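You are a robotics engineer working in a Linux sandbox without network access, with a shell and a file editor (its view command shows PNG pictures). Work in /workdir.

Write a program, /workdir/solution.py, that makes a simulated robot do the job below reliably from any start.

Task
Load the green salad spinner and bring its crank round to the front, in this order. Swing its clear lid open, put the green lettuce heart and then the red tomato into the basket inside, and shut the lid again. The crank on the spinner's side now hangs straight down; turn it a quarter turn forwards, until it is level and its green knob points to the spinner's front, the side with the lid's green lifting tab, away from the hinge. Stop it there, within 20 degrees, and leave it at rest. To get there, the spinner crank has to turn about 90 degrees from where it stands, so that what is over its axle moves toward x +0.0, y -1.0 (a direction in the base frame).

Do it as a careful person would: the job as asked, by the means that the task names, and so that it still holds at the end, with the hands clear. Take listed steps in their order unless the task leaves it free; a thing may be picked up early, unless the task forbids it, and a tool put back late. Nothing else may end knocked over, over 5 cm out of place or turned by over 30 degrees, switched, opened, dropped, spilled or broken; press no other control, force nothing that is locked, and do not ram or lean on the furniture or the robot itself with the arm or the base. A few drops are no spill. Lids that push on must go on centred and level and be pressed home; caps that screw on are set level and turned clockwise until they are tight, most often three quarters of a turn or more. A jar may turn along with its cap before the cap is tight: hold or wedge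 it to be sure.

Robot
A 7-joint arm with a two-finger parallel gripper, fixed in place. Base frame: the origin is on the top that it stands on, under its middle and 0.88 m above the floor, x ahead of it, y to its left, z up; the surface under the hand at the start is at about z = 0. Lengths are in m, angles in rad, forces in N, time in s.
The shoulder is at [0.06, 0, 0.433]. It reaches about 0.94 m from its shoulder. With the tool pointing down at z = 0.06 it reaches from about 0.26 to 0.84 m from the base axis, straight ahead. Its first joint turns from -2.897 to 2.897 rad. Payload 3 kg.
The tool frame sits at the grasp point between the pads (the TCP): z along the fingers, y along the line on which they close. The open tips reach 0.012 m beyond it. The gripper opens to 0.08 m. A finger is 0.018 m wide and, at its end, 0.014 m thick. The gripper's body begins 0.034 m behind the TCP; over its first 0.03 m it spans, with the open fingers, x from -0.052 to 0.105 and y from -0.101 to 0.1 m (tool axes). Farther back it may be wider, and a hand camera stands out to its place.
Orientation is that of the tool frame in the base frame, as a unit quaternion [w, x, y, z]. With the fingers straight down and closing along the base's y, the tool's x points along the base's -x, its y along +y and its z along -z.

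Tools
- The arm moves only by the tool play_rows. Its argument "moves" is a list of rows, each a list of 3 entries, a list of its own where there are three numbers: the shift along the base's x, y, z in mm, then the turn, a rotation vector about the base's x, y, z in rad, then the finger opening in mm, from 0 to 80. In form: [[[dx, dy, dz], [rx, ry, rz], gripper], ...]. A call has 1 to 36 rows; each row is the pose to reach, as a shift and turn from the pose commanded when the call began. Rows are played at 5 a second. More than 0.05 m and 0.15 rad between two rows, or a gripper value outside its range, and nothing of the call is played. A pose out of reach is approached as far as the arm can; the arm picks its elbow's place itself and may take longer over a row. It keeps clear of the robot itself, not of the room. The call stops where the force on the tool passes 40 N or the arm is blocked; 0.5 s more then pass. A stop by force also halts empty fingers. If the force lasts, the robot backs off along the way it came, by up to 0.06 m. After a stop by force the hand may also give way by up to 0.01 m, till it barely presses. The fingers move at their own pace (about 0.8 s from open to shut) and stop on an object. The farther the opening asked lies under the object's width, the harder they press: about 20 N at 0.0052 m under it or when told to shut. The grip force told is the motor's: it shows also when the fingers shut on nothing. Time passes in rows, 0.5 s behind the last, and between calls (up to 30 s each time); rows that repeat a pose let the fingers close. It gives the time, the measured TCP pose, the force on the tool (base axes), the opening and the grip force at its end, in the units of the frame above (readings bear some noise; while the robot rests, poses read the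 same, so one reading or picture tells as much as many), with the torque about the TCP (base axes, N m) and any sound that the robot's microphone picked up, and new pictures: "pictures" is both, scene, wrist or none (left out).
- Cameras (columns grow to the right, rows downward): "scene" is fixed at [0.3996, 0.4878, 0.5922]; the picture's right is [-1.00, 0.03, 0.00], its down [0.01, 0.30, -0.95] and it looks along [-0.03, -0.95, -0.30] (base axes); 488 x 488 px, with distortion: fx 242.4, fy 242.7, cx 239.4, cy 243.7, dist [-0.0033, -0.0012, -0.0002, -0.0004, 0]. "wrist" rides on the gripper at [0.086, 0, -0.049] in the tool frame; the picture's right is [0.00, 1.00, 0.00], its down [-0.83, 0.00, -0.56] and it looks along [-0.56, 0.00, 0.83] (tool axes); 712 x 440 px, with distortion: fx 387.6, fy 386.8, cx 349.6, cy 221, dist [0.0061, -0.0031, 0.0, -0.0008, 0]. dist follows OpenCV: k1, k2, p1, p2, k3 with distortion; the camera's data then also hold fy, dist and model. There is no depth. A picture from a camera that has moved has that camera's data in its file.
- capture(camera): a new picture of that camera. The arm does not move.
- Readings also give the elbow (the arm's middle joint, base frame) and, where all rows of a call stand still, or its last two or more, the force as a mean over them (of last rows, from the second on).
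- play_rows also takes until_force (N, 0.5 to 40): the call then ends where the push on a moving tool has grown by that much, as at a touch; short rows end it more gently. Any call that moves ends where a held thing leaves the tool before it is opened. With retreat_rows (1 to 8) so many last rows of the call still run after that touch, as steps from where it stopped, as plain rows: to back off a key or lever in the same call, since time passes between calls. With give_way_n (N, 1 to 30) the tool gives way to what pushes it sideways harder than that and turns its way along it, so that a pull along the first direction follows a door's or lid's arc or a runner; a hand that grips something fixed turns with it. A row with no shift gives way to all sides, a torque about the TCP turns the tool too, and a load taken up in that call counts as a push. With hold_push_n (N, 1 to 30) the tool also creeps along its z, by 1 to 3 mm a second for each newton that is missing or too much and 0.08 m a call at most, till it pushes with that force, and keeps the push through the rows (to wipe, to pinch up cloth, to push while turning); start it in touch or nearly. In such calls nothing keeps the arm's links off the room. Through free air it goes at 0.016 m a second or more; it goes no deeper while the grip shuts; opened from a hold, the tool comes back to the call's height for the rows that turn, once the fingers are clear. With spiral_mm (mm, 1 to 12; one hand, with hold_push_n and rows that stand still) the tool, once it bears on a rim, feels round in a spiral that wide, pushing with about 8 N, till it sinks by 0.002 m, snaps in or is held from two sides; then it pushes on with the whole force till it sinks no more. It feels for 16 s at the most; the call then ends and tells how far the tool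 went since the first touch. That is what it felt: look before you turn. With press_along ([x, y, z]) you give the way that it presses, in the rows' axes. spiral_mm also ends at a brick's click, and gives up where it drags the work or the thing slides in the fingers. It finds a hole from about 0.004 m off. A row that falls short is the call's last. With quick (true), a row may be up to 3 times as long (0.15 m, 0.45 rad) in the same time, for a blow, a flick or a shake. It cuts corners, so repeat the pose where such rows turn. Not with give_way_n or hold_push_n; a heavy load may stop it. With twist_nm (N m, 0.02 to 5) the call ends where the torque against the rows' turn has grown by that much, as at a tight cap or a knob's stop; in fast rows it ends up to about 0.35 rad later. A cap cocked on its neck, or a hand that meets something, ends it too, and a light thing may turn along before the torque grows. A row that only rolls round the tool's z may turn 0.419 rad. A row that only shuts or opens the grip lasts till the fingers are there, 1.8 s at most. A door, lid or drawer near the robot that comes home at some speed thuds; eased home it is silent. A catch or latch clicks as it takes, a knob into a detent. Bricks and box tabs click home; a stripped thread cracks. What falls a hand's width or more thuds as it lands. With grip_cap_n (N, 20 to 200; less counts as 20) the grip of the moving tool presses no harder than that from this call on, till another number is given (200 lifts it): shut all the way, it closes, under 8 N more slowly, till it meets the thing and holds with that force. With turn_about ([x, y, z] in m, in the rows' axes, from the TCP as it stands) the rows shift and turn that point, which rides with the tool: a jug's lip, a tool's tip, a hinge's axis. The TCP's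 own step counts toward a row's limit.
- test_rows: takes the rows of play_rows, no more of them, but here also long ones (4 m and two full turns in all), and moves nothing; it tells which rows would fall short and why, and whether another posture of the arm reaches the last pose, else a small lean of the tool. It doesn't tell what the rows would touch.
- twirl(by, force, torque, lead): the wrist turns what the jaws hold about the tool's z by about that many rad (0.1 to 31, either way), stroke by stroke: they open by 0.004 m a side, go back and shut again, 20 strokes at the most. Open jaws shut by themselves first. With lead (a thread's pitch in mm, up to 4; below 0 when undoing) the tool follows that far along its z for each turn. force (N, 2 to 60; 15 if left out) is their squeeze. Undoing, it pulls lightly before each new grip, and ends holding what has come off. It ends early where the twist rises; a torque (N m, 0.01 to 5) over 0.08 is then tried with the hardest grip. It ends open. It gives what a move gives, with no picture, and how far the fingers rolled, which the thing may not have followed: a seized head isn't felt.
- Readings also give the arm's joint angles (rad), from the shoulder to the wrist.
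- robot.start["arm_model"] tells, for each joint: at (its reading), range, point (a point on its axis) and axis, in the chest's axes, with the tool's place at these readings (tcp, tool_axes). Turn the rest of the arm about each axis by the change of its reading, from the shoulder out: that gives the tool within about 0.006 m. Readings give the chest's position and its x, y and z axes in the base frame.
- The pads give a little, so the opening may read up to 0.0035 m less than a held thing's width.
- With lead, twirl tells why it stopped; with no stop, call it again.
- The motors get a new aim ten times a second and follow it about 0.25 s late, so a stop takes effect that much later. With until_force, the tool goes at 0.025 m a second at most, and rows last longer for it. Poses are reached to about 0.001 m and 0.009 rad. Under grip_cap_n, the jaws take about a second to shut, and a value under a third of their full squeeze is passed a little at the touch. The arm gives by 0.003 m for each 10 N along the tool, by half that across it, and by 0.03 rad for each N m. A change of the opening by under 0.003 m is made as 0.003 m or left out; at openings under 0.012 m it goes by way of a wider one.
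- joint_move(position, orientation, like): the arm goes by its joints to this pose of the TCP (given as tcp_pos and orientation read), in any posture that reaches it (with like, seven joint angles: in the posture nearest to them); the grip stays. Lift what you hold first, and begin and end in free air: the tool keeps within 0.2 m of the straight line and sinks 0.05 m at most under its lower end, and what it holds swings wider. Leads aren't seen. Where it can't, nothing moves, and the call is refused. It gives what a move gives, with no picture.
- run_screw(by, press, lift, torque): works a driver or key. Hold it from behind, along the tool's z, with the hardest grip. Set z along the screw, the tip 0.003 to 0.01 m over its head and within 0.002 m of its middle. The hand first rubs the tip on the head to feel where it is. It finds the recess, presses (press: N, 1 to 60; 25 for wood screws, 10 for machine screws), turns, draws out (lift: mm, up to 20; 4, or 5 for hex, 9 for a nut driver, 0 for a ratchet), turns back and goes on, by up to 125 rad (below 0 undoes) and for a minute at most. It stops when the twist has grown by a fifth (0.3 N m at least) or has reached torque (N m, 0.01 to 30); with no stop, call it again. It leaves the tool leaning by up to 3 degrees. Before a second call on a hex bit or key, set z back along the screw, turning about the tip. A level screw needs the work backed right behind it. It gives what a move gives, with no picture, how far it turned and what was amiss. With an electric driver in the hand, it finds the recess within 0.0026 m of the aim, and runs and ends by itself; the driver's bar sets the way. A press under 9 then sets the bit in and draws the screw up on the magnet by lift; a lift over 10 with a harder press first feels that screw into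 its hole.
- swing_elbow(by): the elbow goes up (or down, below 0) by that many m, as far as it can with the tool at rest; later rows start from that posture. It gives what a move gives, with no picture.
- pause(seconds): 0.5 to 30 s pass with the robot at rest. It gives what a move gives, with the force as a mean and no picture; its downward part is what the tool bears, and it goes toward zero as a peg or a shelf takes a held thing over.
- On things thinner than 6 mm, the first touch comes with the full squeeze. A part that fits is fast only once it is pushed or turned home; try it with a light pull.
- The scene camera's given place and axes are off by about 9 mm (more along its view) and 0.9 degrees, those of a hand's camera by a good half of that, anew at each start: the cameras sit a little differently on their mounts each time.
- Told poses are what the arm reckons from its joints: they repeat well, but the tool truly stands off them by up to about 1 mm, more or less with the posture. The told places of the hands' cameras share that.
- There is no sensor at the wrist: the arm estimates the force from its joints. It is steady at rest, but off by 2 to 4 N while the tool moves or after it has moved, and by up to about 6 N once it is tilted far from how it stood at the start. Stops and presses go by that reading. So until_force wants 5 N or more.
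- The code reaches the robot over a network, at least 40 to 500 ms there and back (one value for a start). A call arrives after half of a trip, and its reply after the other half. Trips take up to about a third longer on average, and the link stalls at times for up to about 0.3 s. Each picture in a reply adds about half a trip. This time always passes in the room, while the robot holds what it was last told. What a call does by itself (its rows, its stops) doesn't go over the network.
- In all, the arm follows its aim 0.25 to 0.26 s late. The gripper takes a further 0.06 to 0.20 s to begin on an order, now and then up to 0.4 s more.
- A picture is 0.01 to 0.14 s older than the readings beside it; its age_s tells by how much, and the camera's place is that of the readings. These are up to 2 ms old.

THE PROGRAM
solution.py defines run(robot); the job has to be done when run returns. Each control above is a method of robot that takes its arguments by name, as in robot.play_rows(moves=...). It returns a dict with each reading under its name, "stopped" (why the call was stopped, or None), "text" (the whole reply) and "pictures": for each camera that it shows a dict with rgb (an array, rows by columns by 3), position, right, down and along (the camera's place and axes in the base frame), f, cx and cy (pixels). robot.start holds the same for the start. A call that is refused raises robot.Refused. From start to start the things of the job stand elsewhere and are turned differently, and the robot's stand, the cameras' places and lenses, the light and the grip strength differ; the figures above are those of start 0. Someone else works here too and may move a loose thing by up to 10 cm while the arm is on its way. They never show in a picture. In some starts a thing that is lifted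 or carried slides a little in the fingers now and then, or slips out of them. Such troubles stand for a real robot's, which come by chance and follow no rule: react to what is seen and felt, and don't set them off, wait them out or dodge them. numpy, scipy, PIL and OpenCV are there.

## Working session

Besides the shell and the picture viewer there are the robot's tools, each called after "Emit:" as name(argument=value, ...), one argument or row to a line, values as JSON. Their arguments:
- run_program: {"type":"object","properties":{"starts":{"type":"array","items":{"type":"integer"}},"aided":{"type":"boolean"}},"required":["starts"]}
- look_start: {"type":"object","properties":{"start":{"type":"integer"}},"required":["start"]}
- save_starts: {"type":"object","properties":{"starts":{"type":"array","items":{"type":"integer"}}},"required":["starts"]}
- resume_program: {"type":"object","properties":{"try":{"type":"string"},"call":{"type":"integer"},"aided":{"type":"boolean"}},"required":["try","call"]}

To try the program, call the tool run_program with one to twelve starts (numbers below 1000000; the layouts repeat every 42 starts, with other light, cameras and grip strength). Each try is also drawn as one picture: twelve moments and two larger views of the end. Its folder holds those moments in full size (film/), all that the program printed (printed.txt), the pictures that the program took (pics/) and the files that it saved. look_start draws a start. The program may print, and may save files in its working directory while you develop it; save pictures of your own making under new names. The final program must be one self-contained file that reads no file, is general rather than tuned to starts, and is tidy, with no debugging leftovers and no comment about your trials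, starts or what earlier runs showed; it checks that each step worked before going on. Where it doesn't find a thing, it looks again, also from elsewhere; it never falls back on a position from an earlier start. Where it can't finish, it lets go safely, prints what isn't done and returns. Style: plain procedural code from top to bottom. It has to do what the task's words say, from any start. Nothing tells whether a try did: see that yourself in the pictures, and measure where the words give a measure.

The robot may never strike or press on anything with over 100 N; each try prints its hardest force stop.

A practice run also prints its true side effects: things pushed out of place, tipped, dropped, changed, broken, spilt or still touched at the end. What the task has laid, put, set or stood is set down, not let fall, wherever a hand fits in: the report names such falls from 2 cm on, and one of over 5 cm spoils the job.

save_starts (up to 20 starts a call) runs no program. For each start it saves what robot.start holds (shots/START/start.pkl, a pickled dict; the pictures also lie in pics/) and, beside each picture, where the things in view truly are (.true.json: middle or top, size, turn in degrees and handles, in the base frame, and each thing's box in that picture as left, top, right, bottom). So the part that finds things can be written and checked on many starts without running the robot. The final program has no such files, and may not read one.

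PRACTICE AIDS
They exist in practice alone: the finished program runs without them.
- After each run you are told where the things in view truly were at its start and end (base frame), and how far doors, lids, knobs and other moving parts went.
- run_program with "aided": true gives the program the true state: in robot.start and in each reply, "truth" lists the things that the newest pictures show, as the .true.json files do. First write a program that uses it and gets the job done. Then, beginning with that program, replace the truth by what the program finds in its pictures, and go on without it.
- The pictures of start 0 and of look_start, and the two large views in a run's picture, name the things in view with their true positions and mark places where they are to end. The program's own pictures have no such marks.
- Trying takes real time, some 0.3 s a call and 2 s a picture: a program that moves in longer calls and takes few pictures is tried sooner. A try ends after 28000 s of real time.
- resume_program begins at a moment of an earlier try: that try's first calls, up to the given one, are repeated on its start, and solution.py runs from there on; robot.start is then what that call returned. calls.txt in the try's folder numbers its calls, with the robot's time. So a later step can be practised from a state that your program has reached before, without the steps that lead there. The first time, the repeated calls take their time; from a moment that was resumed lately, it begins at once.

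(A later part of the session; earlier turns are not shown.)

```bash
cd /workdir; cat src/30_seeing*; cat dbg2.py; cat ed.py; cat lg.sh; cat t20.py
```

```text
# ---------------------------------------------------------------- pictures

def develop(shot, wide=False):
    """A picture freed of its distortion: a pinhole camera with maps of its colours.

    A wide view of the room is also freed of its colour cast, going by its coolest parts.
    """
    lens = np.array([[shot["f"], 0, shot["cx"]], [0, shot.get("fy", shot["f"]), shot["cy"]], [0, 0, 1]])
    rgb = cv2.undistort(np.ascontiguousarray(shot["rgb"]), lens, np.array(shot.get("dist", np.zeros(5)), float))
    r, g, b = cv2.GaussianBlur(rgb.astype(np.float32), (0, 0), 0.8).transpose(2, 0, 1) + 8
    warm, yellow = np.log(r / g), np.log(g / b)
    if wide:
        warm -= np.percentile(warm, 10) + 0.06
        yellow -= np.percentile(yellow, 10) - 0.16
    return {"lens": lens, "position": np.array(shot["position"], float), "rgb": rgb,
            "axes": np.column_stack([shot["right"], shot["down"], shot["along"]]),
            "green": np.minimum(0.2 * yellow - warm - 0.13, 0.35 * (yellow - 0.2)),
            "lettuce heart": (warm < 0.05) & (yellow > 0.5),
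            "tomato": (warm > 0.6) & (r - g > 2 * (g - b)) & (r > 60),
            "orange": (warm > np.median(warm) + 0.1) & (yellow > np.median(yellow) + 0.4) & (r > 0.9 * np.median(r))}


def corrected(picture, error):
    """The picture with its camera shifted and turned on its mount."""
    return dict(picture, position=picture["position"] + picture["axes"] @ error[:3],
                axes=picture["axes"] @ Rotation.from_rotvec(error[3:]).as_matrix())


def project(picture, points):
    """Pixels of points; those behind the camera fall far outside the picture."""
    local = (points - picture["position"]) @ picture["axes"]
    return np.where(local[..., 2:] > 0.01, local @ picture["lens"][:2].T / np.maximum(local[..., 2:], 0.01), -1e4)


def on_level(picture, pixels, height):
    """Where the rays through pixels meet a level plane."""
    rays = np.insert(pixels, 2, 1, -1) @ np.linalg.inv(picture["lens"]).T @ picture["axes"].T
    return picture["position"] + rays * (height - picture["position"][2]) / np.minimum(rays[..., 2:], -1e-3)


def values_at(image, pixels, outside):
    """Values of an image at a table of pixels."""
    return cv2.remap(image, pixels.astype(np.float32), None, cv2.INTER_LINEAR, borderValue=outside)


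def covered(image, clouds, value, margin):
    """A copy of an image with the convex outlines of some clouds of pixels painted over."""
    image = image.copy()
    for cloud in clouds:
        if np.abs(cloud).max() < 5000:
            hull = cv2.convexHull(np.rint(cloud).astype(np.int32))
            cv2.fillConvexPoly(image, hull, value)
            cv2.polylines(image, [hull], True, value, 2 * int(margin) + 1)
    return image


# ---------------------------------------------------------------- seeing the spinner

def ring(radius, height, count):
    angles = (np.arange(count) + 0.5) * 2 * np.pi / count
    return np.column_stack([radius * np.cos(angles), radius * np.sin(angles), np.full(count, height)])


def spinner_marks(lid, crank):
    """Points in the spinner's green parts, and their weights."""
    groups = [(on_lid(lattice((-0.022, 0, 0.022), (0.126, 0.138), (0.166,)), lid), 1.0),
              (on_lid(ring(0.1, 0.166, 12), lid), 1.0),
              (ring(0.103, 0.013, 20), 1.0),
              (lattice((-0.017, 0, 0.017), (-0.125,), (0.165,)), 1.0),
              (lattice((-0.16, -0.125), (-0.024, 0.024), (0.015, 0.05, 0.085)), 0.6),
              (knob_at(crank) + lattice((0, 0.008), (0,), (0,)), 1.5)]
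    return (np.vstack([points for points, _ in groups]),
            np.concatenate([np.full(len(points), weight) for points, weight in groups]))


def spinner_match(picture, places, lid, crank, blur):
    """How well the spinner at each of some places accounts for the green in a picture."""
    marks, weights = spinner_marks(lid, crank)
    green = np.clip((picture["green"] + 0.03) / 0.22, 0, 1)
    surround = cv2.GaussianBlur(green, (0, 0), picture["lens"][0, 0] / 20)
    green = cv2.GaussianBlur(green, (0, 0), blur) - 0.7 * surround - 0.1
    scores = []
    for some in np.array_split(places, len(places) // 10000 + 1):
        points = marks @ np.swapaxes(turn(UP, some[:, 2]), 1, 2) + (some * (1, 1, 0))[:, None]
        scores.append(values_at(green, project(picture, points), 0.0) @ weights)
    return np.concatenate(scores)


def search_spinner(picture, places, lid, crank):
    """The best match near any of some places, and its score."""
    nudges = lattice((-1, 0, 1), (-1, 0, 1), (-8, 0, 8))
    scores = spinner_match(picture, places, lid, crank, 3)
    for step, kept, blur in ((0.01, 300, 2), (0.005, 100, 1), (0.0025, 30, 1)):
        places = (places[np.argsort(-scores)[:kept], None] + step * nudges).reshape(-1, 3)
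        scores = spinner_match(picture, places, lid, crank, blur)
    return places[np.argmax(scores)], scores.max()


def rounded_box(low, high, radius):
    """Points that span a box with rounded edges."""
    directions = lattice(*[(-1, -0.4, 0, 0.4, 1)] * 3)
    directions = unit(directions[np.abs(directions).max(1) == 1])
    sides = lattice((-1, 1), (-1, 1), (-1, 1))
    corners = np.add(low, high) / 2 + sides * (np.subtract(high, low) / 2 - radius)
    return np.vstack([corner + radius * directions[(directions * side >= 0).all(1)]
                      for corner, side in zip(corners, sides)])


TAB_SHAPE = rounded_box((-0.0295, 0.119, 0.163), (0.0295, 0.144, 0.17), 0.002)
HINGE_SHAPE = rounded_box((-0.0245, -0.135, 0.125), (0.0245, -0.113, 0.1695), 0.003)
GEARBOX_SHAPE = rounded_box((-0.169, -0.034, 0.001), (-0.105, 0.034, 0.1005), 0.01)
KNOB_SHAPE = rounded_box((-1, -1, -1), (1, 1, 1), 1) * (0.022, 0.012, 0.012) + (0.008, 0, 0)


def green_parts(state):
    """Points that span the tab, hinge, gearbox and knob, for a state (x, y, yaw, lid angle, crank angle)."""
    shapes = on_lid(TAB_SHAPE, state[3]), HINGE_SHAPE, GEARBOX_SHAPE, KNOB_SHAPE + knob_at(state[4])
    return [from_spinner(state, shape) for shape in shapes]


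def outline(pixels):
    """Spots along the convex outline of some pixels, as weights on those pixels, and outward normals."""
    corners = cv2.convexHull(pixels.astype(np.float32), clockwise=False, returnPoints=False)[:, 0]
    sides = pixels[np.roll(corners, -1)] - pixels[corners]
    lengths = np.linalg.norm(sides, axis=1)
    ends = np.cumsum(lengths)
    spots = np.arange(1, ends[-1], max(3, ends[-1] / 48))
    side = np.searchsorted(ends, spots)
    share = (ends[side] - spots) / lengths[side]
    weights = np.zeros((len(spots), len(pixels)))
    weights[np.arange(len(spots)), corners[side]] = share
    weights[np.arange(len(spots)), np.roll(corners, -1)[side]] = 1 - share
    return weights, unit(sides[side, ::-1] * (1, -1))


def find_edges(picture, state, reach):
    """Where the green ends near the outline of each part in view: {part: (weights, normals, pixels)}."""
    parts = green_parts(state)
    clouds = [project(picture, part) for part in parts]
    found = {}
    for k, cloud in enumerate(clouds):
        if np.abs(cloud).max() > 2000 or np.ptp(cloud, axis=0).max() < 8:
            continue
        weights, normals = outline(cloud)
        width = max(2, reach * picture["lens"][0, 0] / np.linalg.norm(parts[k][0] - picture["position"]))
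        lines = (weights @ cloud)[:, None] + np.arange(-width - 2, width + 2.1, 0.25)[:, None] * normals[:, None]
        green = values_at(covered(picture["green"], clouds[:k] + clouds[k + 1:], np.nan, 2), lines, np.nan)
        drop = np.nan_to_num((green[:, :-16] - green[:, 16:]) * (green[:, :-16] > 0.06))
        rows, peak = np.arange(len(drop)), cv2.blur(drop, (5, 1)).argmax(1)
        clear = (drop[rows, peak] > 0.06) & (peak > 0) & (peak < drop.shape[1] - 1) & ~np.isnan(green).any(1)
        found[k] = weights[clear], normals[clear], lines[rows, peak + 8][clear]
    return found


def edge_gaps(picture, state, edges):
    """For each green part, the distances in pixels from its outline to the edges that were found for it."""
    gaps = [np.zeros(0)] * 4
    parts = green_parts(state)
    for k, (weights, normals, pixels) in edges.items():
        gaps[k] = ((weights @ project(picture, parts[k]) - pixels) * normals).sum(1)
    return gaps


def misfit(change, guess, doubt, pictures, edges, scale):
    x = guess + doubt * change
    gaps = np.concatenate([np.concatenate(edge_gaps(corrected(picture, x[5:]), x, seen))
                           for picture, seen in zip(pictures, edges)])
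    return np.append(0.5 * scale * np.sign(gaps) * np.sqrt(np.log1p((gaps / scale) ** 2)), change)


def fit_spinner(pictures, guess, doubt, starts=None):
    """Fit the state and the camera's error on its mount; also count the fitting edges per picture and part.

    The edges are first looked for at the guess, or where starts has a fit of its own for each picture.
    """
    change = np.zeros(len(guess))
    fits = starts or [guess] * len(pictures)
    for reach, scale in ((0.003, 40) if starts else (0.012, 6), (0.007, 3), (0.004, 2), (0.003, 1.5), (0.003, 1.5)):
        edges = [find_edges(corrected(picture, x[5:]), x, reach) for picture, x in zip(pictures, fits)]
        change = least_squares(misfit, change, max_nfev=15, args=(guess, doubt, pictures, edges, scale)).x
        x = guess + doubt * change
        fits = [x] * len(pictures)
    return x, np.array([[(np.abs(gaps) < 2.5).sum() for gaps in edge_gaps(corrected(picture, x[5:]), x, seen)]
                        for picture, seen in zip(pictures, edges)])


def locate(picture, guess, lids, span, needed):
    """A fit to one picture within a span of a guess, the lid near one of some angles; or None."""
    places = guess[:3] + span * lattice(np.linspace(-1, 1, 17), np.linspace(-1, 1, 17), np.linspace(-3.3, 3.3, 9))
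    matches = [search_spinner(corrected(picture, guess[5:]), places, lid, guess[4]) + (lid,) for lid in lids]
    doubt = np.concatenate([(0.01, 0.01, 0.05, 0.05, 0.05), np.zeros(6)])
    for place, _, lid in sorted(matches, key=lambda match: -match[1])[:6]:
        x, counts = fit_spinner([picture], np.concatenate([place, [lid], guess[4:]]), doubt)
        if np.all(counts >= needed):
            return x
    return None


# ---------------------------------------------------------------- seeing the lettuce and the tomato

def sightings(picture, item, state, height):
    """Blobs of an item's colour, size and shape, as (middle, heading), the best fitting first."""
    mask = covered(picture[item["name"]].astype(np.uint8), [project(picture, p) for p in green_parts(state)], 0, 4)
    mask = cv2.morphologyEx(mask, cv2.MORPH_OPEN, np.ones((3, 3), np.uint8))
    found = []
    for contour in cv2.findContours(mask, cv2.RETR_EXTERNAL, cv2.CHAIN_APPROX_SIMPLE)[0]:
        hull = cv2.convexHull(contour)[:, 0]
        cut_off = hull.min() < 3 or (hull.max(0) > np.array(mask.shape[::-1]) - 4).any()
        if cut_off or cv2.contourArea(contour) < max(25, 0.7 * cv2.contourArea(hull)):
            continue
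        blob = cv2.moments(hull)
        middle = on_level(picture, np.array([blob["m10"], blob["m01"]]) / blob["m00"], height)
        shape = cv2.moments(on_level(picture, hull.astype(float), height)[:, :2].astype(np.float32) * 1000)
        area = 1e-6 * shape["m00"] * unit(picture["position"] - middle)[2]
        size = area / (np.pi / 4 * item["length"] * item["width"])
        if 0.35 < size < 1.6 and np.linalg.norm(middle) < 1.0:
            found.append((abs(np.log(size)), middle, np.arctan2(2 * shape["mu11"], shape["mu20"] - shape["mu02"]) / 2))
    return [blob[1:] for blob in sorted(found, key=lambda blob: blob[0])]


def fruit_round(picture, item):
    """Points on other fruit and vegetables near an item, taken as domes, for finding the nearest; or None."""
    offsets = np.arange(-0.16, 0.161, 0.003)
    spots = item["middle"] + lattice(offsets, offsets, (0,))
    others = [picture[name] for name in ("orange", "tomato", "lettuce heart") if name != item["name"]]
    mask = cv2.morphologyEx(np.any(others, 0).astype(np.uint8), cv2.MORPH_OPEN, np.ones((11, 11), np.uint8))
    taken = values_at(mask, project(picture, spots)[None], 0)[0] > 0
    taken &= np.linalg.norm(spots - item["middle"], axis=1) > 0.038
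    filled = binary_fill_holes(taken.reshape(len(offsets), -1))
    inward = np.minimum(0.003 * distance_transform_edt(filled).ravel(), FRUIT_RADIUS)
    spots[:, 2] = 0.008 + np.sqrt(inward * (2 * FRUIT_RADIUS - inward))
    return cKDTree(spots[inward > 0]) if taken.any() else None


# ---- development only
import time as _time, pickle as _pickle, builtins as _b, traceback as _tb
_T = {}
_N = [0, 0]
def _log(*a):
    open('log.txt', 'a').write(' '.join(map(str, a)) + '\n')
def _keep(r):
    t = r.get('truth')
    if t:
        for x in (t['things'] if isinstance(t, dict) else t):
            if x['name'] in ('spinner lid', 'spinner crank', 'lettuce heart', 'tomato'):
                _T[x['name']] = x
def _wrap(robot):
    _keep(robot.start)
    class W:
        start = robot.start; Refused = robot.Refused
        def __getattr__(s, n):
            f = getattr(robot, n)
            def g(**k):
                _N[0] += 1
                try: r = f(**k)
                except robot.Refused as e:
                    _log('#%d' % _N[0], n, 'REFUSED', e); raise
                _keep(r)
                if n == 'capture':
                    _N[1] += 1
                    _pickle.dump({'pic': r['pictures'][k['camera']], 'truth': dict(_T), 'tag': k['camera']}, open('shot_%02d_%s.pkl' % (_N[1], k['camera']), 'wb'))
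                    _log('#%d' % _N[0], 'capture', k['camera'], 'shot', _N[1])
                else:
                    x = 'dlike %.2f' % np.abs(np.array(k['like']) - r['joint angles']).max() if 'like' in k else 'rows %d' % len(k.get('moves', []))
                    odd = {a: b for a, b in r.items() if a not in ('stopped', 'text', 'time', 'tcp_pos', 'orientation', 'wrist_force', 'moment', 'finger_gap', 'finger_force', 'joint angles', 'elbow', "joints allow a turn about the tool's z of", 'chest position', 'chest axes', 'truth', 'pictures')}
                    _log('#%d' % _N[0], n[:5], 't', r['time'], 'p', r['tcp_pos'], 'q', np.round(r['joint angles'], 2).tolist(), 'F', r['wrist_force'], 'gap', r['finger_gap'], r['finger_force'], x, ('STOP ' + r['stopped'][:80]) if r['stopped'] else '', {a: str(b)[:80] for a, b in odd.items() if not a.startswith('stopped') and a != 'mean force'} or '')
                return r
            return g
    return W()
def _err(job):
    if 'place' not in job: return ''
    s = 'est %s lid %.1f crank %.1f' % (np.round(job['place'], 4).tolist(), np.degrees(job['lid']), np.degrees(job['crank']))
    if 'spinner lid' not in _T: return s
    L = _T['spinner lid']; a = np.array(L['axis']); yaw = np.arctan2(a[1], a[0]); o = np.array(L['pivot']) + turn(UP, yaw) @ [0, 0.125, 0]
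    e = job['place'] - [o[0], o[1], yaw]
    return s + ' ERR %.1f %.1f yaw %.1f lid %.1f crank %.1f' % (1000 * e[0], 1000 * e[1], np.degrees((e[2] + np.pi) % (2 * np.pi) - np.pi), np.degrees(job['lid']) - L['now'], np.degrees(job['crank']) + 90 - _T.get('spinner crank', {'now': 90})['now'])
def _short(r):
    if isinstance(r, dict): return 'dict'
    if isinstance(r, np.ndarray): return str(np.round(r, 3).tolist()) if r.size < 16 else 'arr'
    if isinstance(r, (tuple, list)): return '(' + ','.join(_short(x) for x in r[:4]) + ')'
    if isinstance(r, float): return '%.3f' % r
    return str(r)[:40]
def _trace(name, show):
    f = globals()[name]
    def g(*a, **k):
        t = _time.process_time(); r = f(*a, **k)
        _log('>>', name, show(r, *a, **k), 'cpu %.1f' % (_time.process_time() - t))
        return r
    globals()[name] = g
def _item(r, job, item, *a):
    t = _T.get(item['name'], {})
    return '%s %s est %s hd %.0f true %s yaw %s tilt %s' % (_short(r), item['name'], _short(item.get('middle')), np.degrees(item.get('heading', 0)), t.get('centre'), t.get('yaw'), t.get('tilt'))
for _n in ('measure', 'survey', 'spot_spinner', 'measure_shut_spinner', 'find_spinner', 'open_lid', 'shut_lid', 'turn_crank', 'load_lettuce', 'load_tomato', 'put_in', 'work_handle', 'measure_crank'):
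    if _n in globals(): _trace(_n, lambda r, job, *a, **k: _short(r) + ' ' + _err(job))
for _n in ('find_item', 'pick', 'in_basket', 'put_back', 'look_for'):
    if _n in globals(): _trace(_n, _item)
_trace('fit_spinner', lambda r, *a: str(r[1].tolist()) + ' ' + str(np.round(r[0][5:] * 1000, 1).tolist()))
_trace('search_spinner', lambda r, p, pl, lid, c: '%s %.0f' % (_short(r), np.degrees(lid))) if False else None
_trace('best_option', lambda r, job, o, *a: 'none of %d' % len(o) if r[0] is None else 'cost %.2f q %s' % (r[0][0], _short(r[1])))
_trace('plan_route', lambda r, *a: 'NO ROUTE' if r is None else len(r))
_run = run
def run(robot):
    try:
        _run(_wrap(robot))
    except Exception:
        _log(_tb.format_exc()); raise
    _b.print('calls', _N, 'cpu %.0f' % _time.process_time())
def sub(path, old, new):
    s=open(path).read(); assert s.count(old)==1,(path,old,s.count(old)); open(path,'w').write(s.replace(old,new))
def between(path, a, b, new):
    s=open(path).read(); i=s.index(a); j=s.index(b,i) if b else len(s); open(path,'w').write(s[:i]+new+s[j:])
M,V,S,T='src/10_model.py','src/20_motion.py','src/30_seeing.py','src/40_steps.py'
#!/bin/bash
# lg.sh RUN pattern before after
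grep -B${3:-0} -A${4:-0} -E "$2" /workdir/runs/$1/log.txt | grep -vE "plan_route|fit_spinner|capture|^--" | sed -E 's/ cpu .*//; s/play_ //; s/est \[[^]]*\] //; s/: the force on the tool//; s/\{.stop.*//' | cut -c1-${W:-200}
from vis import *
exec(open('/workdir/src/20_motion.py').read());exec(open('/workdir/src/40_steps.py').read())
job=mkjob(0);job.update(kitchen=job['place'].copy(),rim=LID_TOP,lid=0,fruit=None);balls=hand_balls(0.049)
def stroke(job,end,hand,roll,inward,lift):
    arc=[spinner_pose(job["place"], knob_at(a) + (inward,0,lift), turn(ACROSS, roll + a - job["crank"]) @ hand) for a in np.linspace(job["crank"], end, 7)]
    return [raised(arc[0], 0.25), raised(arc[0], 0.14)] + arc + [raised(arc[-1], 0.25)]
for drift in(0,-0.008):
 job['place']=job['kitchen']+[drift,0,0]
 for c0,c1 in((0,45),(45,90)):
  job['crank']=np.radians(c0);R=[]
  for tilt,shift,skew,inw,lift in lattice((9,13,17,21,25,29),(-10,0,10,20),(0,-10,-20),(0,0.005,0.01),(0.004,0.007)):
    P=stroke(job,np.radians(c1),hand_down(np.pi+np.radians(skew),-np.radians(tilt)),np.radians(shift+(c0-c1)/2),inw,lift);way=P[:1]+subdivide(P,0.005,0.1);T=list(map(np.array,zip(*way)))
    R.append((tilt,shift,skew,inw*1000,lift*1000,1000*hand_clearance(job,*T,balls,0).min()))
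  R=np.array(R)
  for skew in(0,-10,-20):
    print(drift,c0,[r[np.argmax(r[:,5])].round().astype(int).tolist() for r in[R[(R[:,2]==skew)&(abs(R[:,3]-i)<0.1)&(abs(R[:,4]-l)<0.1)] for i,l in((0,4),(5,4),(10,4),(5,7),(10,7))]])
```

```bash
cd /workdir; ls runs
```

```text
004_start0
005_start0
006_start0
007_start0
008_start0
009_start0
010_start0
011_start0
012_start0
013_start0
014_start0
015_start0
016_start0
016_start1
016_start10
016_start17
017_start0
018_start0
019_start0
020_start1
020_start10
020_start17
020_start19
020_start27
020_start39
020_start9
022_start17
022_start19
022_start2
022_start3
022_start39
022_start4
022_start5
022_start6
023_start39
```

```bash
cd /workdir; ./lg.sh 022_start6 "work_handle" 7 0 | sed -n 20,70p; ./lg.sh 022_start39 "pick" 12 22 | head -60
```

```text
#42 t 79.4 p [0.277, -0.4969, 0.4011] q [-1.06, -0.1, 0.04, 2.59, -2.44, 0.95, -0.4] F [0.5, 0.6, -2.5] gap 0.06 40.8 rows 2  
#43 t 86.4 p [0.2758, -0.6426, 0.4239] q [-1.13, 0.2, -0.06, 2.12, -2.55, 0.73, -0.41] F [-1.2, 3.9, -3.5] gap 0.0597 40.0 rows 32  
#44 t 87.6 p [0.2755, -0.6429, 0.424] q [-1.13, 0.2, -0.06, 2.13, -2.55, 0.74, -0.41] F [-2.1, 1.6, -3.4] gap 0.0798 0.0 rows 2  
#45 t 88.6 p [0.2753, -0.598, 0.4281] q [-1.1, 0.08, -0.05, 2.28, -2.52, 0.79, -0.42] F [-0.9, 1.0, -2.8] gap 0.0798 0.0 rows 2  
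>> work_handle [0.276, -0.643, 0.424] lid 64.2 crank -0.4 ERR -1.4 0.3 yaw 0.5 lid -32.8 crank -0.4
>> measure True lid 96.7 crank -0.4 ERR -1.4 -0.0 yaw -0.1 lid -0.3 crank -0.2
#103 t 202.1 p [0.2747, -0.5976, 0.428] q [-1.02, 0.08, -0.12, 2.28, -2.52, 0.8, -0.42] F [0.9, -1.2, -2.2] gap 0.08 0.0 rows 1  
#104 t 205.1 p [0.2736, -0.6416, 0.424] q [-1.04, 0.2, -0.15, 2.13, -2.54, 0.74, -0.4] F [-1.3, -0.1, -2.5] gap 0.08 0.1 rows 12  
#105 t 207.0 p [0.2739, -0.6418, 0.4241] q [-1.04, 0.2, -0.15, 2.13, -2.54, 0.74, -0.4] F [-1.9, 0.6, -2.8] gap 0.0596 41.2 rows 2  
#106 t 214.1 p [0.2767, -0.4994, 0.4021] q [-0.93, -0.09, -0.08, 2.58, -2.43, 0.98, -0.41] F [1.6, -1.6, -1.0] gap 0.06 40.5 rows 32  
#107 t 215.9 p [0.2767, -0.4989, 0.4019] q [-0.93, -0.09, -0.08, 2.59, -2.43, 0.98, -0.41] F [-2.1, 0.3, -3.9] gap 0.0799 0.0 rows 2  
#108 t 216.9 p [0.2761, -0.4544, 0.4047] q [-0.9, -0.21, -0.05, 2.7, -2.36, 1.0, -0.44] F [-1.4, -1.5, -3.0] gap 0.0799 0.0 rows 2  
>> work_handle [0.277, -0.499, 0.402] lid 96.7 crank -0.4 ERR -1.6 0.0 yaw 0.5 lid 32.1 crank -0.2
>> measure True lid 64.0 crank -0.4 ERR -2.0 -2.0 yaw 0.3 lid -0.6 crank -0.2
#114 t 225.8 p [0.276, -0.4603, 0.4231] q [-2.34, -0.58, 1.11, 2.42, -2.17, -0.03, -0.39] F [-0.8, -0.3, -2.9] gap 0.0799 0.1 rows 1  
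#115 t 228.8 p [0.2753, -0.4989, 0.4] q [-2.5, -0.39, 1.28, 2.36, -2.18, 0.11, -0.47] F [0.5, 0.1, -3.6] gap 0.0799 0.1 rows 12  
#116 t 230.9 p [0.2761, -0.4989, 0.4001] q [-2.5, -0.39, 1.28, 2.36, -2.18, 0.11, -0.47] F [0.9, 2.4, -2.4] gap 0.06 41.1 rows 2  
#117 t 237.9 p [0.2771, -0.3911, 0.3056] q [-2.21, -0.44, 1.28, 2.68, -2.25, 0.35, -0.17] F [0.3, 0.2, 0.6] gap 0.06 40.8 rows 32  
#118 t 239.3 p [0.2768, -0.3919, 0.3051] q [-2.22, -0.44, 1.28, 2.67, -2.25, 0.34, -0.17] F [-1.1, 0.3, -1.6] gap 0.0799 0.0 rows 2  
#119 t 240.5 p [0.2776, -0.3527, 0.3274] q [-2.03, -0.66, 1.15, 2.74, -2.18, 0.16, -0.14] F [0.4, 1.5, -1.2] gap 0.0799 0.0 rows 2  
>> work_handle [0.277, -0.391, 0.306] lid 64.0 crank -0.4 ERR -0.8 -2.0 yaw -0.3 lid 31.7 crank -0.2
>> measure True lid 32.2 crank -0.6 ERR -2.2 0.0 yaw -0.3 lid -0.1 crank -0.4
#125 t 249.5 p [0.2763, -0.3581, 0.3366] q [-1.0, -0.34, -0.04, 2.8, -1.65, 0.38, -1.09] F [0.6, -1.8, 0.4] gap 0.0799 0.1 rows 1  
#126 t 252.5 p [0.2749, -0.3896, 0.3052] q [-1.01, -0.16, -0.08, 2.7, -1.87, 0.37, -0.89] F [0.6, -1.2, -0.7] gap 0.0799 0.1 rows 12  
#127 t 254.1 p [0.2762, -0.3896, 0.3054] q [-1.0, -0.16, -0.08, 2.69, -1.87, 0.37, -0.89] F [2.5, 2.7, 0.9] gap 0.06 41.0 rows 2  
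#128 t 261.3 p [0.2766, -0.3484, 0.1667] q [-0.91, 0.22, -0.02, 2.67, -2.28, 0.61, -0.26] F [0.9, 0.4, -1.0] gap 0.06 40.9 rows 32 STOP stopped in row 32 passed its limit at 40 N (the readings  
#129 t 262.7 p [0.2767, -0.3483, 0.1667] q [-0.91, 0.22, -0.02, 2.67, -2.28, 0.61, -0.26] F [-0.6, 0.1, -0.8] gap 0.0799 0.2 rows 2  
#130 t 263.7 p [0.2776, -0.3166, 0.1981] q [-0.87, 0.06, -0.0, 2.78, -2.16, 0.6, -0.35] F [-0.7, -0.1, 1.1] gap 0.0799 0.0 rows 2  
>> work_handle [0.277, -0.348, 0.167] lid 32.2 crank -0.6 ERR -1.2 -2.0 yaw -0.3 lid 32.2 crank -0.5
#137 joint t 274.9 p [0.0911, -0.4082, 0.2164] q [-1.08, 0.06, -0.4, 2.67, -0.13, 0.46, -0.66] F [-0.5, -1.0, 0.6] gap 0.0799 0.1 dlike 0.06  
#138 joint t 277.1 p [0.0781, -0.4385, 0.2153] q [-0.68, 0.16, -0.8, 2.6, 0.65, 0.43, -1.72] F [1.1, -0.7, 0.2] gap 0.0799 0.1 dlike 0.03  
#139 joint t 279.3 p [0.0589, -0.4814, 0.2501] q [-0.32, 0.26, -1.17, 2.54, 1.43, 0.39, -2.78] F [0.9, -0.2, -0.8] gap 0.0799 0.1 dlike 0.03  
#140 t 280.7 p [0.0588, -0.4814, 0.2501] q [-0.32, 0.26, -1.17, 2.54, 1.43, 0.39, -2.78] F [0.8, -0.2, -0.8] gap 0.049 0.1 rows 2  
#141 t 282.3 p [0.0586, -0.4815, 0.1391] q [-0.58, 0.66, -0.88, 2.41, 1.94, 0.6, -3.12] F [1.2, -1.5, 0.0] gap 0.049 0.0 rows 5  
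#142 t 288.0 p [0.0581, -0.4815, 0.0467] q [-0.68, 0.94, -0.74, 2.28, 2.19, 0.71, -3.24] F [1.2, 1.0, 0.3] gap 0.049 0.1 rows 26 STOP stopped in row 25 changed by as much as was asked; the co 
#143 t 290.0 p [0.0587, -0.4811, 0.2485] q [-0.31, 0.28, -1.18, 2.54, 1.44, 0.4, -2.79] F [1.7, -0.7, -0.6] gap 0.049 0.2 rows 7  
>> work_handle [0.059, -0.481, 0.036] lid 0.1 crank -0.4 ERR -0.7 -0.7 yaw -0.1 lid 0.1 crank -0.3
#151 joint t 304.9 p [0.0902, -0.4095, 0.2181] q [-0.97, 0.06, -0.51, 2.67, -0.14, 0.46, -0.65] F [0.9, -0.4, 0.1] gap 0.0799 0.1 dlike 0.04  
#152 joint t 307.2 p [0.0783, -0.4398, 0.2179] q [-0.62, 0.17, -0.86, 2.6, 0.65, 0.43, -1.72] F [-0.3, -1.3, -1.2] gap 0.0799 0.1 dlike 0.01  
#153 joint t 309.4 p [0.0596, -0.4814, 0.2499] q [-0.32, 0.26, -1.17, 2.54, 1.43, 0.39, -2.79] F [-0.2, -1.7, -1.0] gap 0.0799 0.1 dlike 0.03  
#154 t 310.8 p [0.0596, -0.4814, 0.2499] q [-0.32, 0.26, -1.16, 2.54, 1.43, 0.39, -2.78] F [-0.2, -1.6, -1.1] gap 0.049 0.0 rows 2  
#155 t 312.4 p [0.0583, -0.4818, 0.1396] q [-0.58, 0.66, -0.88, 2.41, 1.94, 0.6, -3.13] F [1.6, -1.1, -2.8] gap 0.049 0.0 rows 5  
#156 t 318.1 p [0.059, -0.4813, 0.0459] q [-0.68, 0.94, -0.74, 2.28, 2.19, 0.71, -3.24] F [-0.6, -1.2, 0.6] gap 0.049 0.1 rows 26 STOP stopped in row 25 changed by as much as was asked; the co 
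#157 t 320.1 p [0.0593, -0.4817, 0.2477] q [-0.31, 0.28, -1.18, 2.53, 1.44, 0.41, -2.79] F [1.2, 0.1, -1.1] gap 0.049 0.0 rows 7  
>> work_handle [0.059, -0.482, 0.036] lid 0.1 crank -0.4 ERR -0.2 -0.7 yaw -0.1 lid 0.1 crank -0.3
#165 joint t 335.6 p [0.0912, -0.41, 0.2177] q [-0.92, 0.06, -0.55, 2.67, -0.13, 0.46, -0.66] F [-0.8, -1.6, -0.6] gap 0.0799 0.1 dlike 0.01  
#166 joint t 337.8 p [0.0787, -0.4395, 0.2177] q [-0.63, 0.16, -0.86, 2.61, 0.65, 0.43, -1.72] F [1.1, -1.0, 0.4] gap 0.0799 0.0 dlike 0.02  
#167 joint t 340.0 p [0.0601, -0.4809, 0.2498] q [-0.32, 0.26, -1.16, 2.54, 1.43, 0.38, -2.79] F [0.0, 0.0, 0.0] gap 0.0799 0.0 dlike 0.04  
#168 t 341.4 p [0.06, -0.4809, 0.2498] q [-0.32, 0.26, -1.16, 2.54, 1.43, 0.38, -2.79] F [0.0, -0.1, 0.0] gap 0.049 0.1 rows 2  
#169 t 343.0 p [0.0593, -0.4816, 0.1395] q [-0.58, 0.66, -0.88, 2.41, 1.94, 0.6, -3.13] F [1.2, -1.1, 0.1] gap 0.049 0.1 rows 5  
#170 t 348.6 p [0.0595, -0.4812, 0.0457] q [-0.68, 0.94, -0.74, 2.28, 2.2, 0.71, -3.24] F [-0.5, -0.1, -0.6] gap 0.049 0.1 rows 26 STOP stopped in row 26 passed its limit at 40 N (the readings  
>> look_for ([0.223, -0.033, 0.024],1.006,dict) lettuce heart hd 57 true [0.221, -0.033, 0.024] yaw -130.0 tilt 8
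#56 t 119.0 p [0.2648, 0.0095, 0.0878] q [0.14, 0.46, 0.1, 2.72, -0.62, 0.81, -0.06] F [3.7, 1.0, -2.4] gap 0.0799 0.1 rows 8  
>> look_for ([0.224, -0.033, 0.024],1.005,dict) lettuce heart hd 57 true [0.221, -0.033, 0.024] yaw -130.0 tilt 8
#58 t 120.4 p [0.247, -0.0082, 0.0636] q [0.15, 0.54, 0.03, 2.74, -0.72, 0.71, 0.01] F [4.2, 0.8, -2.8] gap 0.0799 0.1 rows 3  
>> look_for ([0.224, -0.033, 0.024],0.991,dict) lettuce heart hd 57 true [0.221, -0.033, 0.024] yaw -130.0 tilt 8
#60 t 124.8 p [0.2236, -0.0327, 0.0293] q [0.18, 0.69, -0.08, 2.72, -0.87, 0.59, 0.1] F [4.2, 0.1, -2.6] gap 0.0799 0.2 rows 18  
#61 t 126.3 p [0.2236, -0.0327, 0.0297] q [0.17, 0.68, -0.08, 2.72, -0.87, 0.59, 0.1] F [4.7, 0.3, -0.9] gap 0.0439 7.9 rows 2  
#62 t 128.5 p [0.2672, 0.0109, 0.0884] q [0.14, 0.46, 0.1, 2.72, -0.62, 0.81, -0.06] F [3.0, 0.6, -3.1] gap 0.0436 6.2 rows 8  
#63 t 130.7 p [0.2668, 0.0111, 0.2206] q [0.13, -0.08, 0.2, 2.85, -0.35, 1.14, -0.33] F [3.8, 0.5, -3.4] gap 0.0436 6.5 rows 8  
>> pick True lettuce heart hd 57 true [0.265, 0.011, 0.215] yaw -130.0 tilt 8
>> best_option cost 0.00 q [0.042, 0.146, -0.36, 2.47, 0.8, 0.33, 0.271]
#64 joint t 135.7 p [0.4951, -0.0949, 0.3271] q [-0.03, -0.19, -0.24, 2.61, 0.37, 0.63, 0.12] F [-1.1, -0.2, -0.6] gap 0.0436 7.0 dlike 0.05  
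#65 joint t 137.1 p [0.5442, -0.1794, 0.2601] q [-0.04, 0.14, -0.27, 2.47, 0.78, 0.32, 0.29] F [-0.7, -0.5, -1.2] gap 0.0436 6.2 dlike 0.09  
#66 t 138.3 p [0.544, -0.1789, 0.2201] q [-0.02, 0.26, -0.27, 2.43, 1.02, 0.28, 0.08] F [0.7, 0.6, -2.6] gap 0.0436 6.4 rows 3  
#67 t 140.5 p [0.5441, -0.1784, 0.1784] q [-0.09, 0.38, -0.18, 2.37, 1.22, 0.25, -0.1] F [-0.2, 1.2, -0.3] gap 0.0419 0.0 rows 16 STOP stopped in row 9: the held thing left the tool; the commanded pos
#68 t 142.5 p [0.5436, -0.1788, 0.26] q [0.02, 0.14, -0.34, 2.47, 0.8, 0.33, 0.27] F [-0.5, 1.3, -1.0] gap 0.0419 0.1 rows 7  
>> put_in None lid 96.6 crank -0.8 ERR 1.9 -2.0 yaw 0.1 lid -0.7 crank -1.2
#69 t 143.9 p [0.5436, -0.1789, 0.26] q [0.02, 0.14, -0.34, 2.47, 0.8, 0.33, 0.27] F [-0.4, 1.2, -0.7] gap 0.0799 0.1 rows 2  
>> best_option cost 0.16 q [0.261, -0.241, -0.829, 2.619, 0.543, 0.701, 0.816]
#70 joint t 145.6 p [0.4534, -0.1783, 0.3195] q [0.22, -0.24, -0.79, 2.62, 0.56, 0.7, 0.8] F [-0.6, -0.1, -0.6] gap 0.0799 0.2 dlike 0.04  
>> in_basket True lettuce heart hd 57 true [0.558, -0.161, 0.062] yaw 133.0 tilt 140
>> load_lettuce True lid 96.6 crank -0.8 ERR 1.9 -2.0 yaw 0.1 lid -0.7 crank -1.2
>> best_option cost 0.33 q [0.524, -0.161, -0.04, 2.698, 0.579, 1.033, 0.595]
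#73 joint t 148.3 p [0.4447, 0.0516, 0.3008] q [0.37, -0.19, -0.41, 2.66, 0.58, 0.87, 0.69] F [1.9, -1.0, 0.1] gap 0.0799 0.0 dlike 0.01  
#74 joint t 149.8 p [0.3163, 0.2171, 0.2773] q [0.52, -0.17, -0.03, 2.7, 0.58, 1.03, 0.59] F [1.9, -1.7, -0.6] gap 0.0799 0.0 dlike 0.01  
>> look_for ([0.265, 0.252, 0.025],-1.030,dict) tomato est None hd 0 true [0.263, 0.252, 0.024] yaw 152.0 tilt 6
>> look_for ([0.265, 0.252, 0.025],-0.639,dict) tomato hd -59 true [0.263, 0.252, 0.024] yaw 152.0 tilt 6
#78 t 156.6 p [0.287, 0.2525, 0.1108] q [0.53, 0.34, 0.26, 2.73, 0.35, 0.29, 0.44] F [1.0, -0.7, -1.5] gap 0.0799 0.0 rows 6  
>> look_for ([0.266, 0.252, 0.025],-0.277,dict) tomato hd -59 true [0.263, 0.252, 0.024] yaw 152.0 tilt 6
#80 t 158.1 p [0.2783, 0.2527, 0.0763] q [0.54, 0.47, 0.27, 2.7, 0.36, 0.18, 0.43] F [1.7, -0.8, 0.0] gap 0.0799 0.2 rows 3  
>> look_for ([0.267, 0.252, 0.025],-0.090,dict) tomato hd -59 true [0.263, 0.252, 0.024] yaw 152.0 tilt 6
#82 t 162.5 p [0.2672, 0.2524, 0.0279] q [0.54, 0.65, 0.27, 2.65, 0.36, 0.05, 0.41] F [2.1, -0.9, 0.5] gap 0.0799 0.1 rows 18  
#83 t 164.6 p [0.2672, 0.2523, 0.0279] q [0.54, 0.65, 0.27, 2.65, 0.36, 0.05, 0.41] F [2.2, -1.0, 0.5] gap 0.0541 12.3 rows 2  
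#84 t 166.9 p [0.2892, 0.2516, 0.1105] q [0.53, 0.34, 0.26, 2.72, 0.35, 0.3, 0.44] F [1.3, 0.4, -1.4] gap 0.0541 12.5 rows 8  
#85 t 168.9 p [0.2891, 0.252, 0.2203] q [0.52, -0.08, 0.27, 2.78, 0.35, 0.65, 0.49] F [1.5, -0.7, -0.9] gap 0.0541 11.8 rows 7  
>> pick True tomato hd -59 true [0.285, 0.253, 0.216] yaw 153.0 tilt 6
>> best_option cost 0.00 q [-0.07, 0.157, -0.301, 2.345, -0.318, 0.872, 0.825]
#86 joint t 175.0 p [0.4534, -0.039, 0.331] q [0.01, -0.22, -0.11, 2.57, -0.03, 0.96, 0.59] F [2.2, 0.3, -1.2] gap 0.0541 11.8 dlike 0.05  
#87 joint t 176.5 p [0.4844, -0.2057, 0.2593] q [-0.14, 0.16, -0.23, 2.34, -0.33, 0.88, 0.83] F [1.0, 1.1, -1.8] gap 0.0541 12.2 dlike 0.07  
#88 t 178.5 p [0.4844, -0.2062, 0.2201] q [-0.08, 0.25, -0.3, 2.35, -0.3, 0.78, 0.83] F [1.3, -0.5, -0.6] gap 0.0541 12.4 rows 3  
#89 t 182.3 p [0.4839, -0.2063, 0.1403] q [-0.09, 0.46, -0.28, 2.33, -0.28, 0.6, 0.86] F [0.9, -0.4, -1.5] gap 0.0541 12.5 rows 16  
#90 t 187.5 p [0.4837, -0.2071, 0.0994] q [-0.1, 0.57, -0.27, 2.29, -0.27, 0.52, 0.86] F [0.8, 0.0, -2.0] gap 0.0541 12.6 rows 23 STOP stopped in row 23 changed by as much as was asked; the co 
#91 t 188.8 p [0.4837, -0.2071, 0.0994] q [-0.1, 0.57, -0.27, 2.29, -0.27, 0.52, 0.86] F [0.9, 0.3, -1.0] gap 0.066 0.0 rows 2  
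#92 t 192.2 p [0.4842, -0.2058, 0.2601] q [-0.05, 0.16, -0.32, 2.34, -0.32, 0.88, 0.82] F [1.8, -0.6, -3.0] gap 0.066 0.0 rows 14  
>> put_in None lid 96.6 crank -0.8 ERR 1.9 -2.0 yaw 0.1 lid -0.7 crank -1.2
#93 t 193.4 p [0.4842, -0.2058, 0.2598] q [-0.05, 0.16, -0.32, 2.34, -0.32, 0.87, 0.83] F [1.5, -1.2, -2.4] gap 0.0799 0.0 rows 2  
>> best_option cost 0.23 q [0.261, -0.241, -0.829, 2.619, 0.543, 0.701, 0.816]
#94 joint t 195.5 p [0.4545, -0.178, 0.32] q [0.23, -0.24, -0.8, 2.62, 0.56, 0.7, 0.8] F [0.1, 0.7, -0.2] gap 0.0799 0.1 dlike 0.03  
>> in_basket True tomato hd -59 true [0.484, -0.214, 0.073] yaw 95.0 tilt 6
>> load_tomato True lid 96.6 crank -0.8 ERR 1.9 -2.0 yaw 0.1 lid -0.7 crank -1.2
>> best_option cost 0.03 q [-1.49, -0.099, 1.113, 2.429, -2.55, 0.773, -0.314]
#96 joint t 201.7 p [0.442, -0.1567, 0.3162] q [-0.04, -0.25, -0.36, 2.68, -0.17, 0.67, 0.62] F [0.3, 0.5, 0.8] gap 0.0799 0.0 dlike 0.01  
#97 joint t 203.5 p [0.4516, -0.1379, 0.3212] q [-0.31, -0.26, 0.08, 2.73, -0.89, 0.63, 0.44] F [1.8, -0.6, -1.4] gap 0.0799 0.0 dlike 0.01  
#98 joint t 205.4 p [0.5088, -0.2222, 0.3719] q [-0.86, -0.18, 0.55, 2.58, -1.73, 0.71, 0.06] F [2.5, 4.2, -5.3] gap 0.0799 0.1 dlike 0.05  
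```

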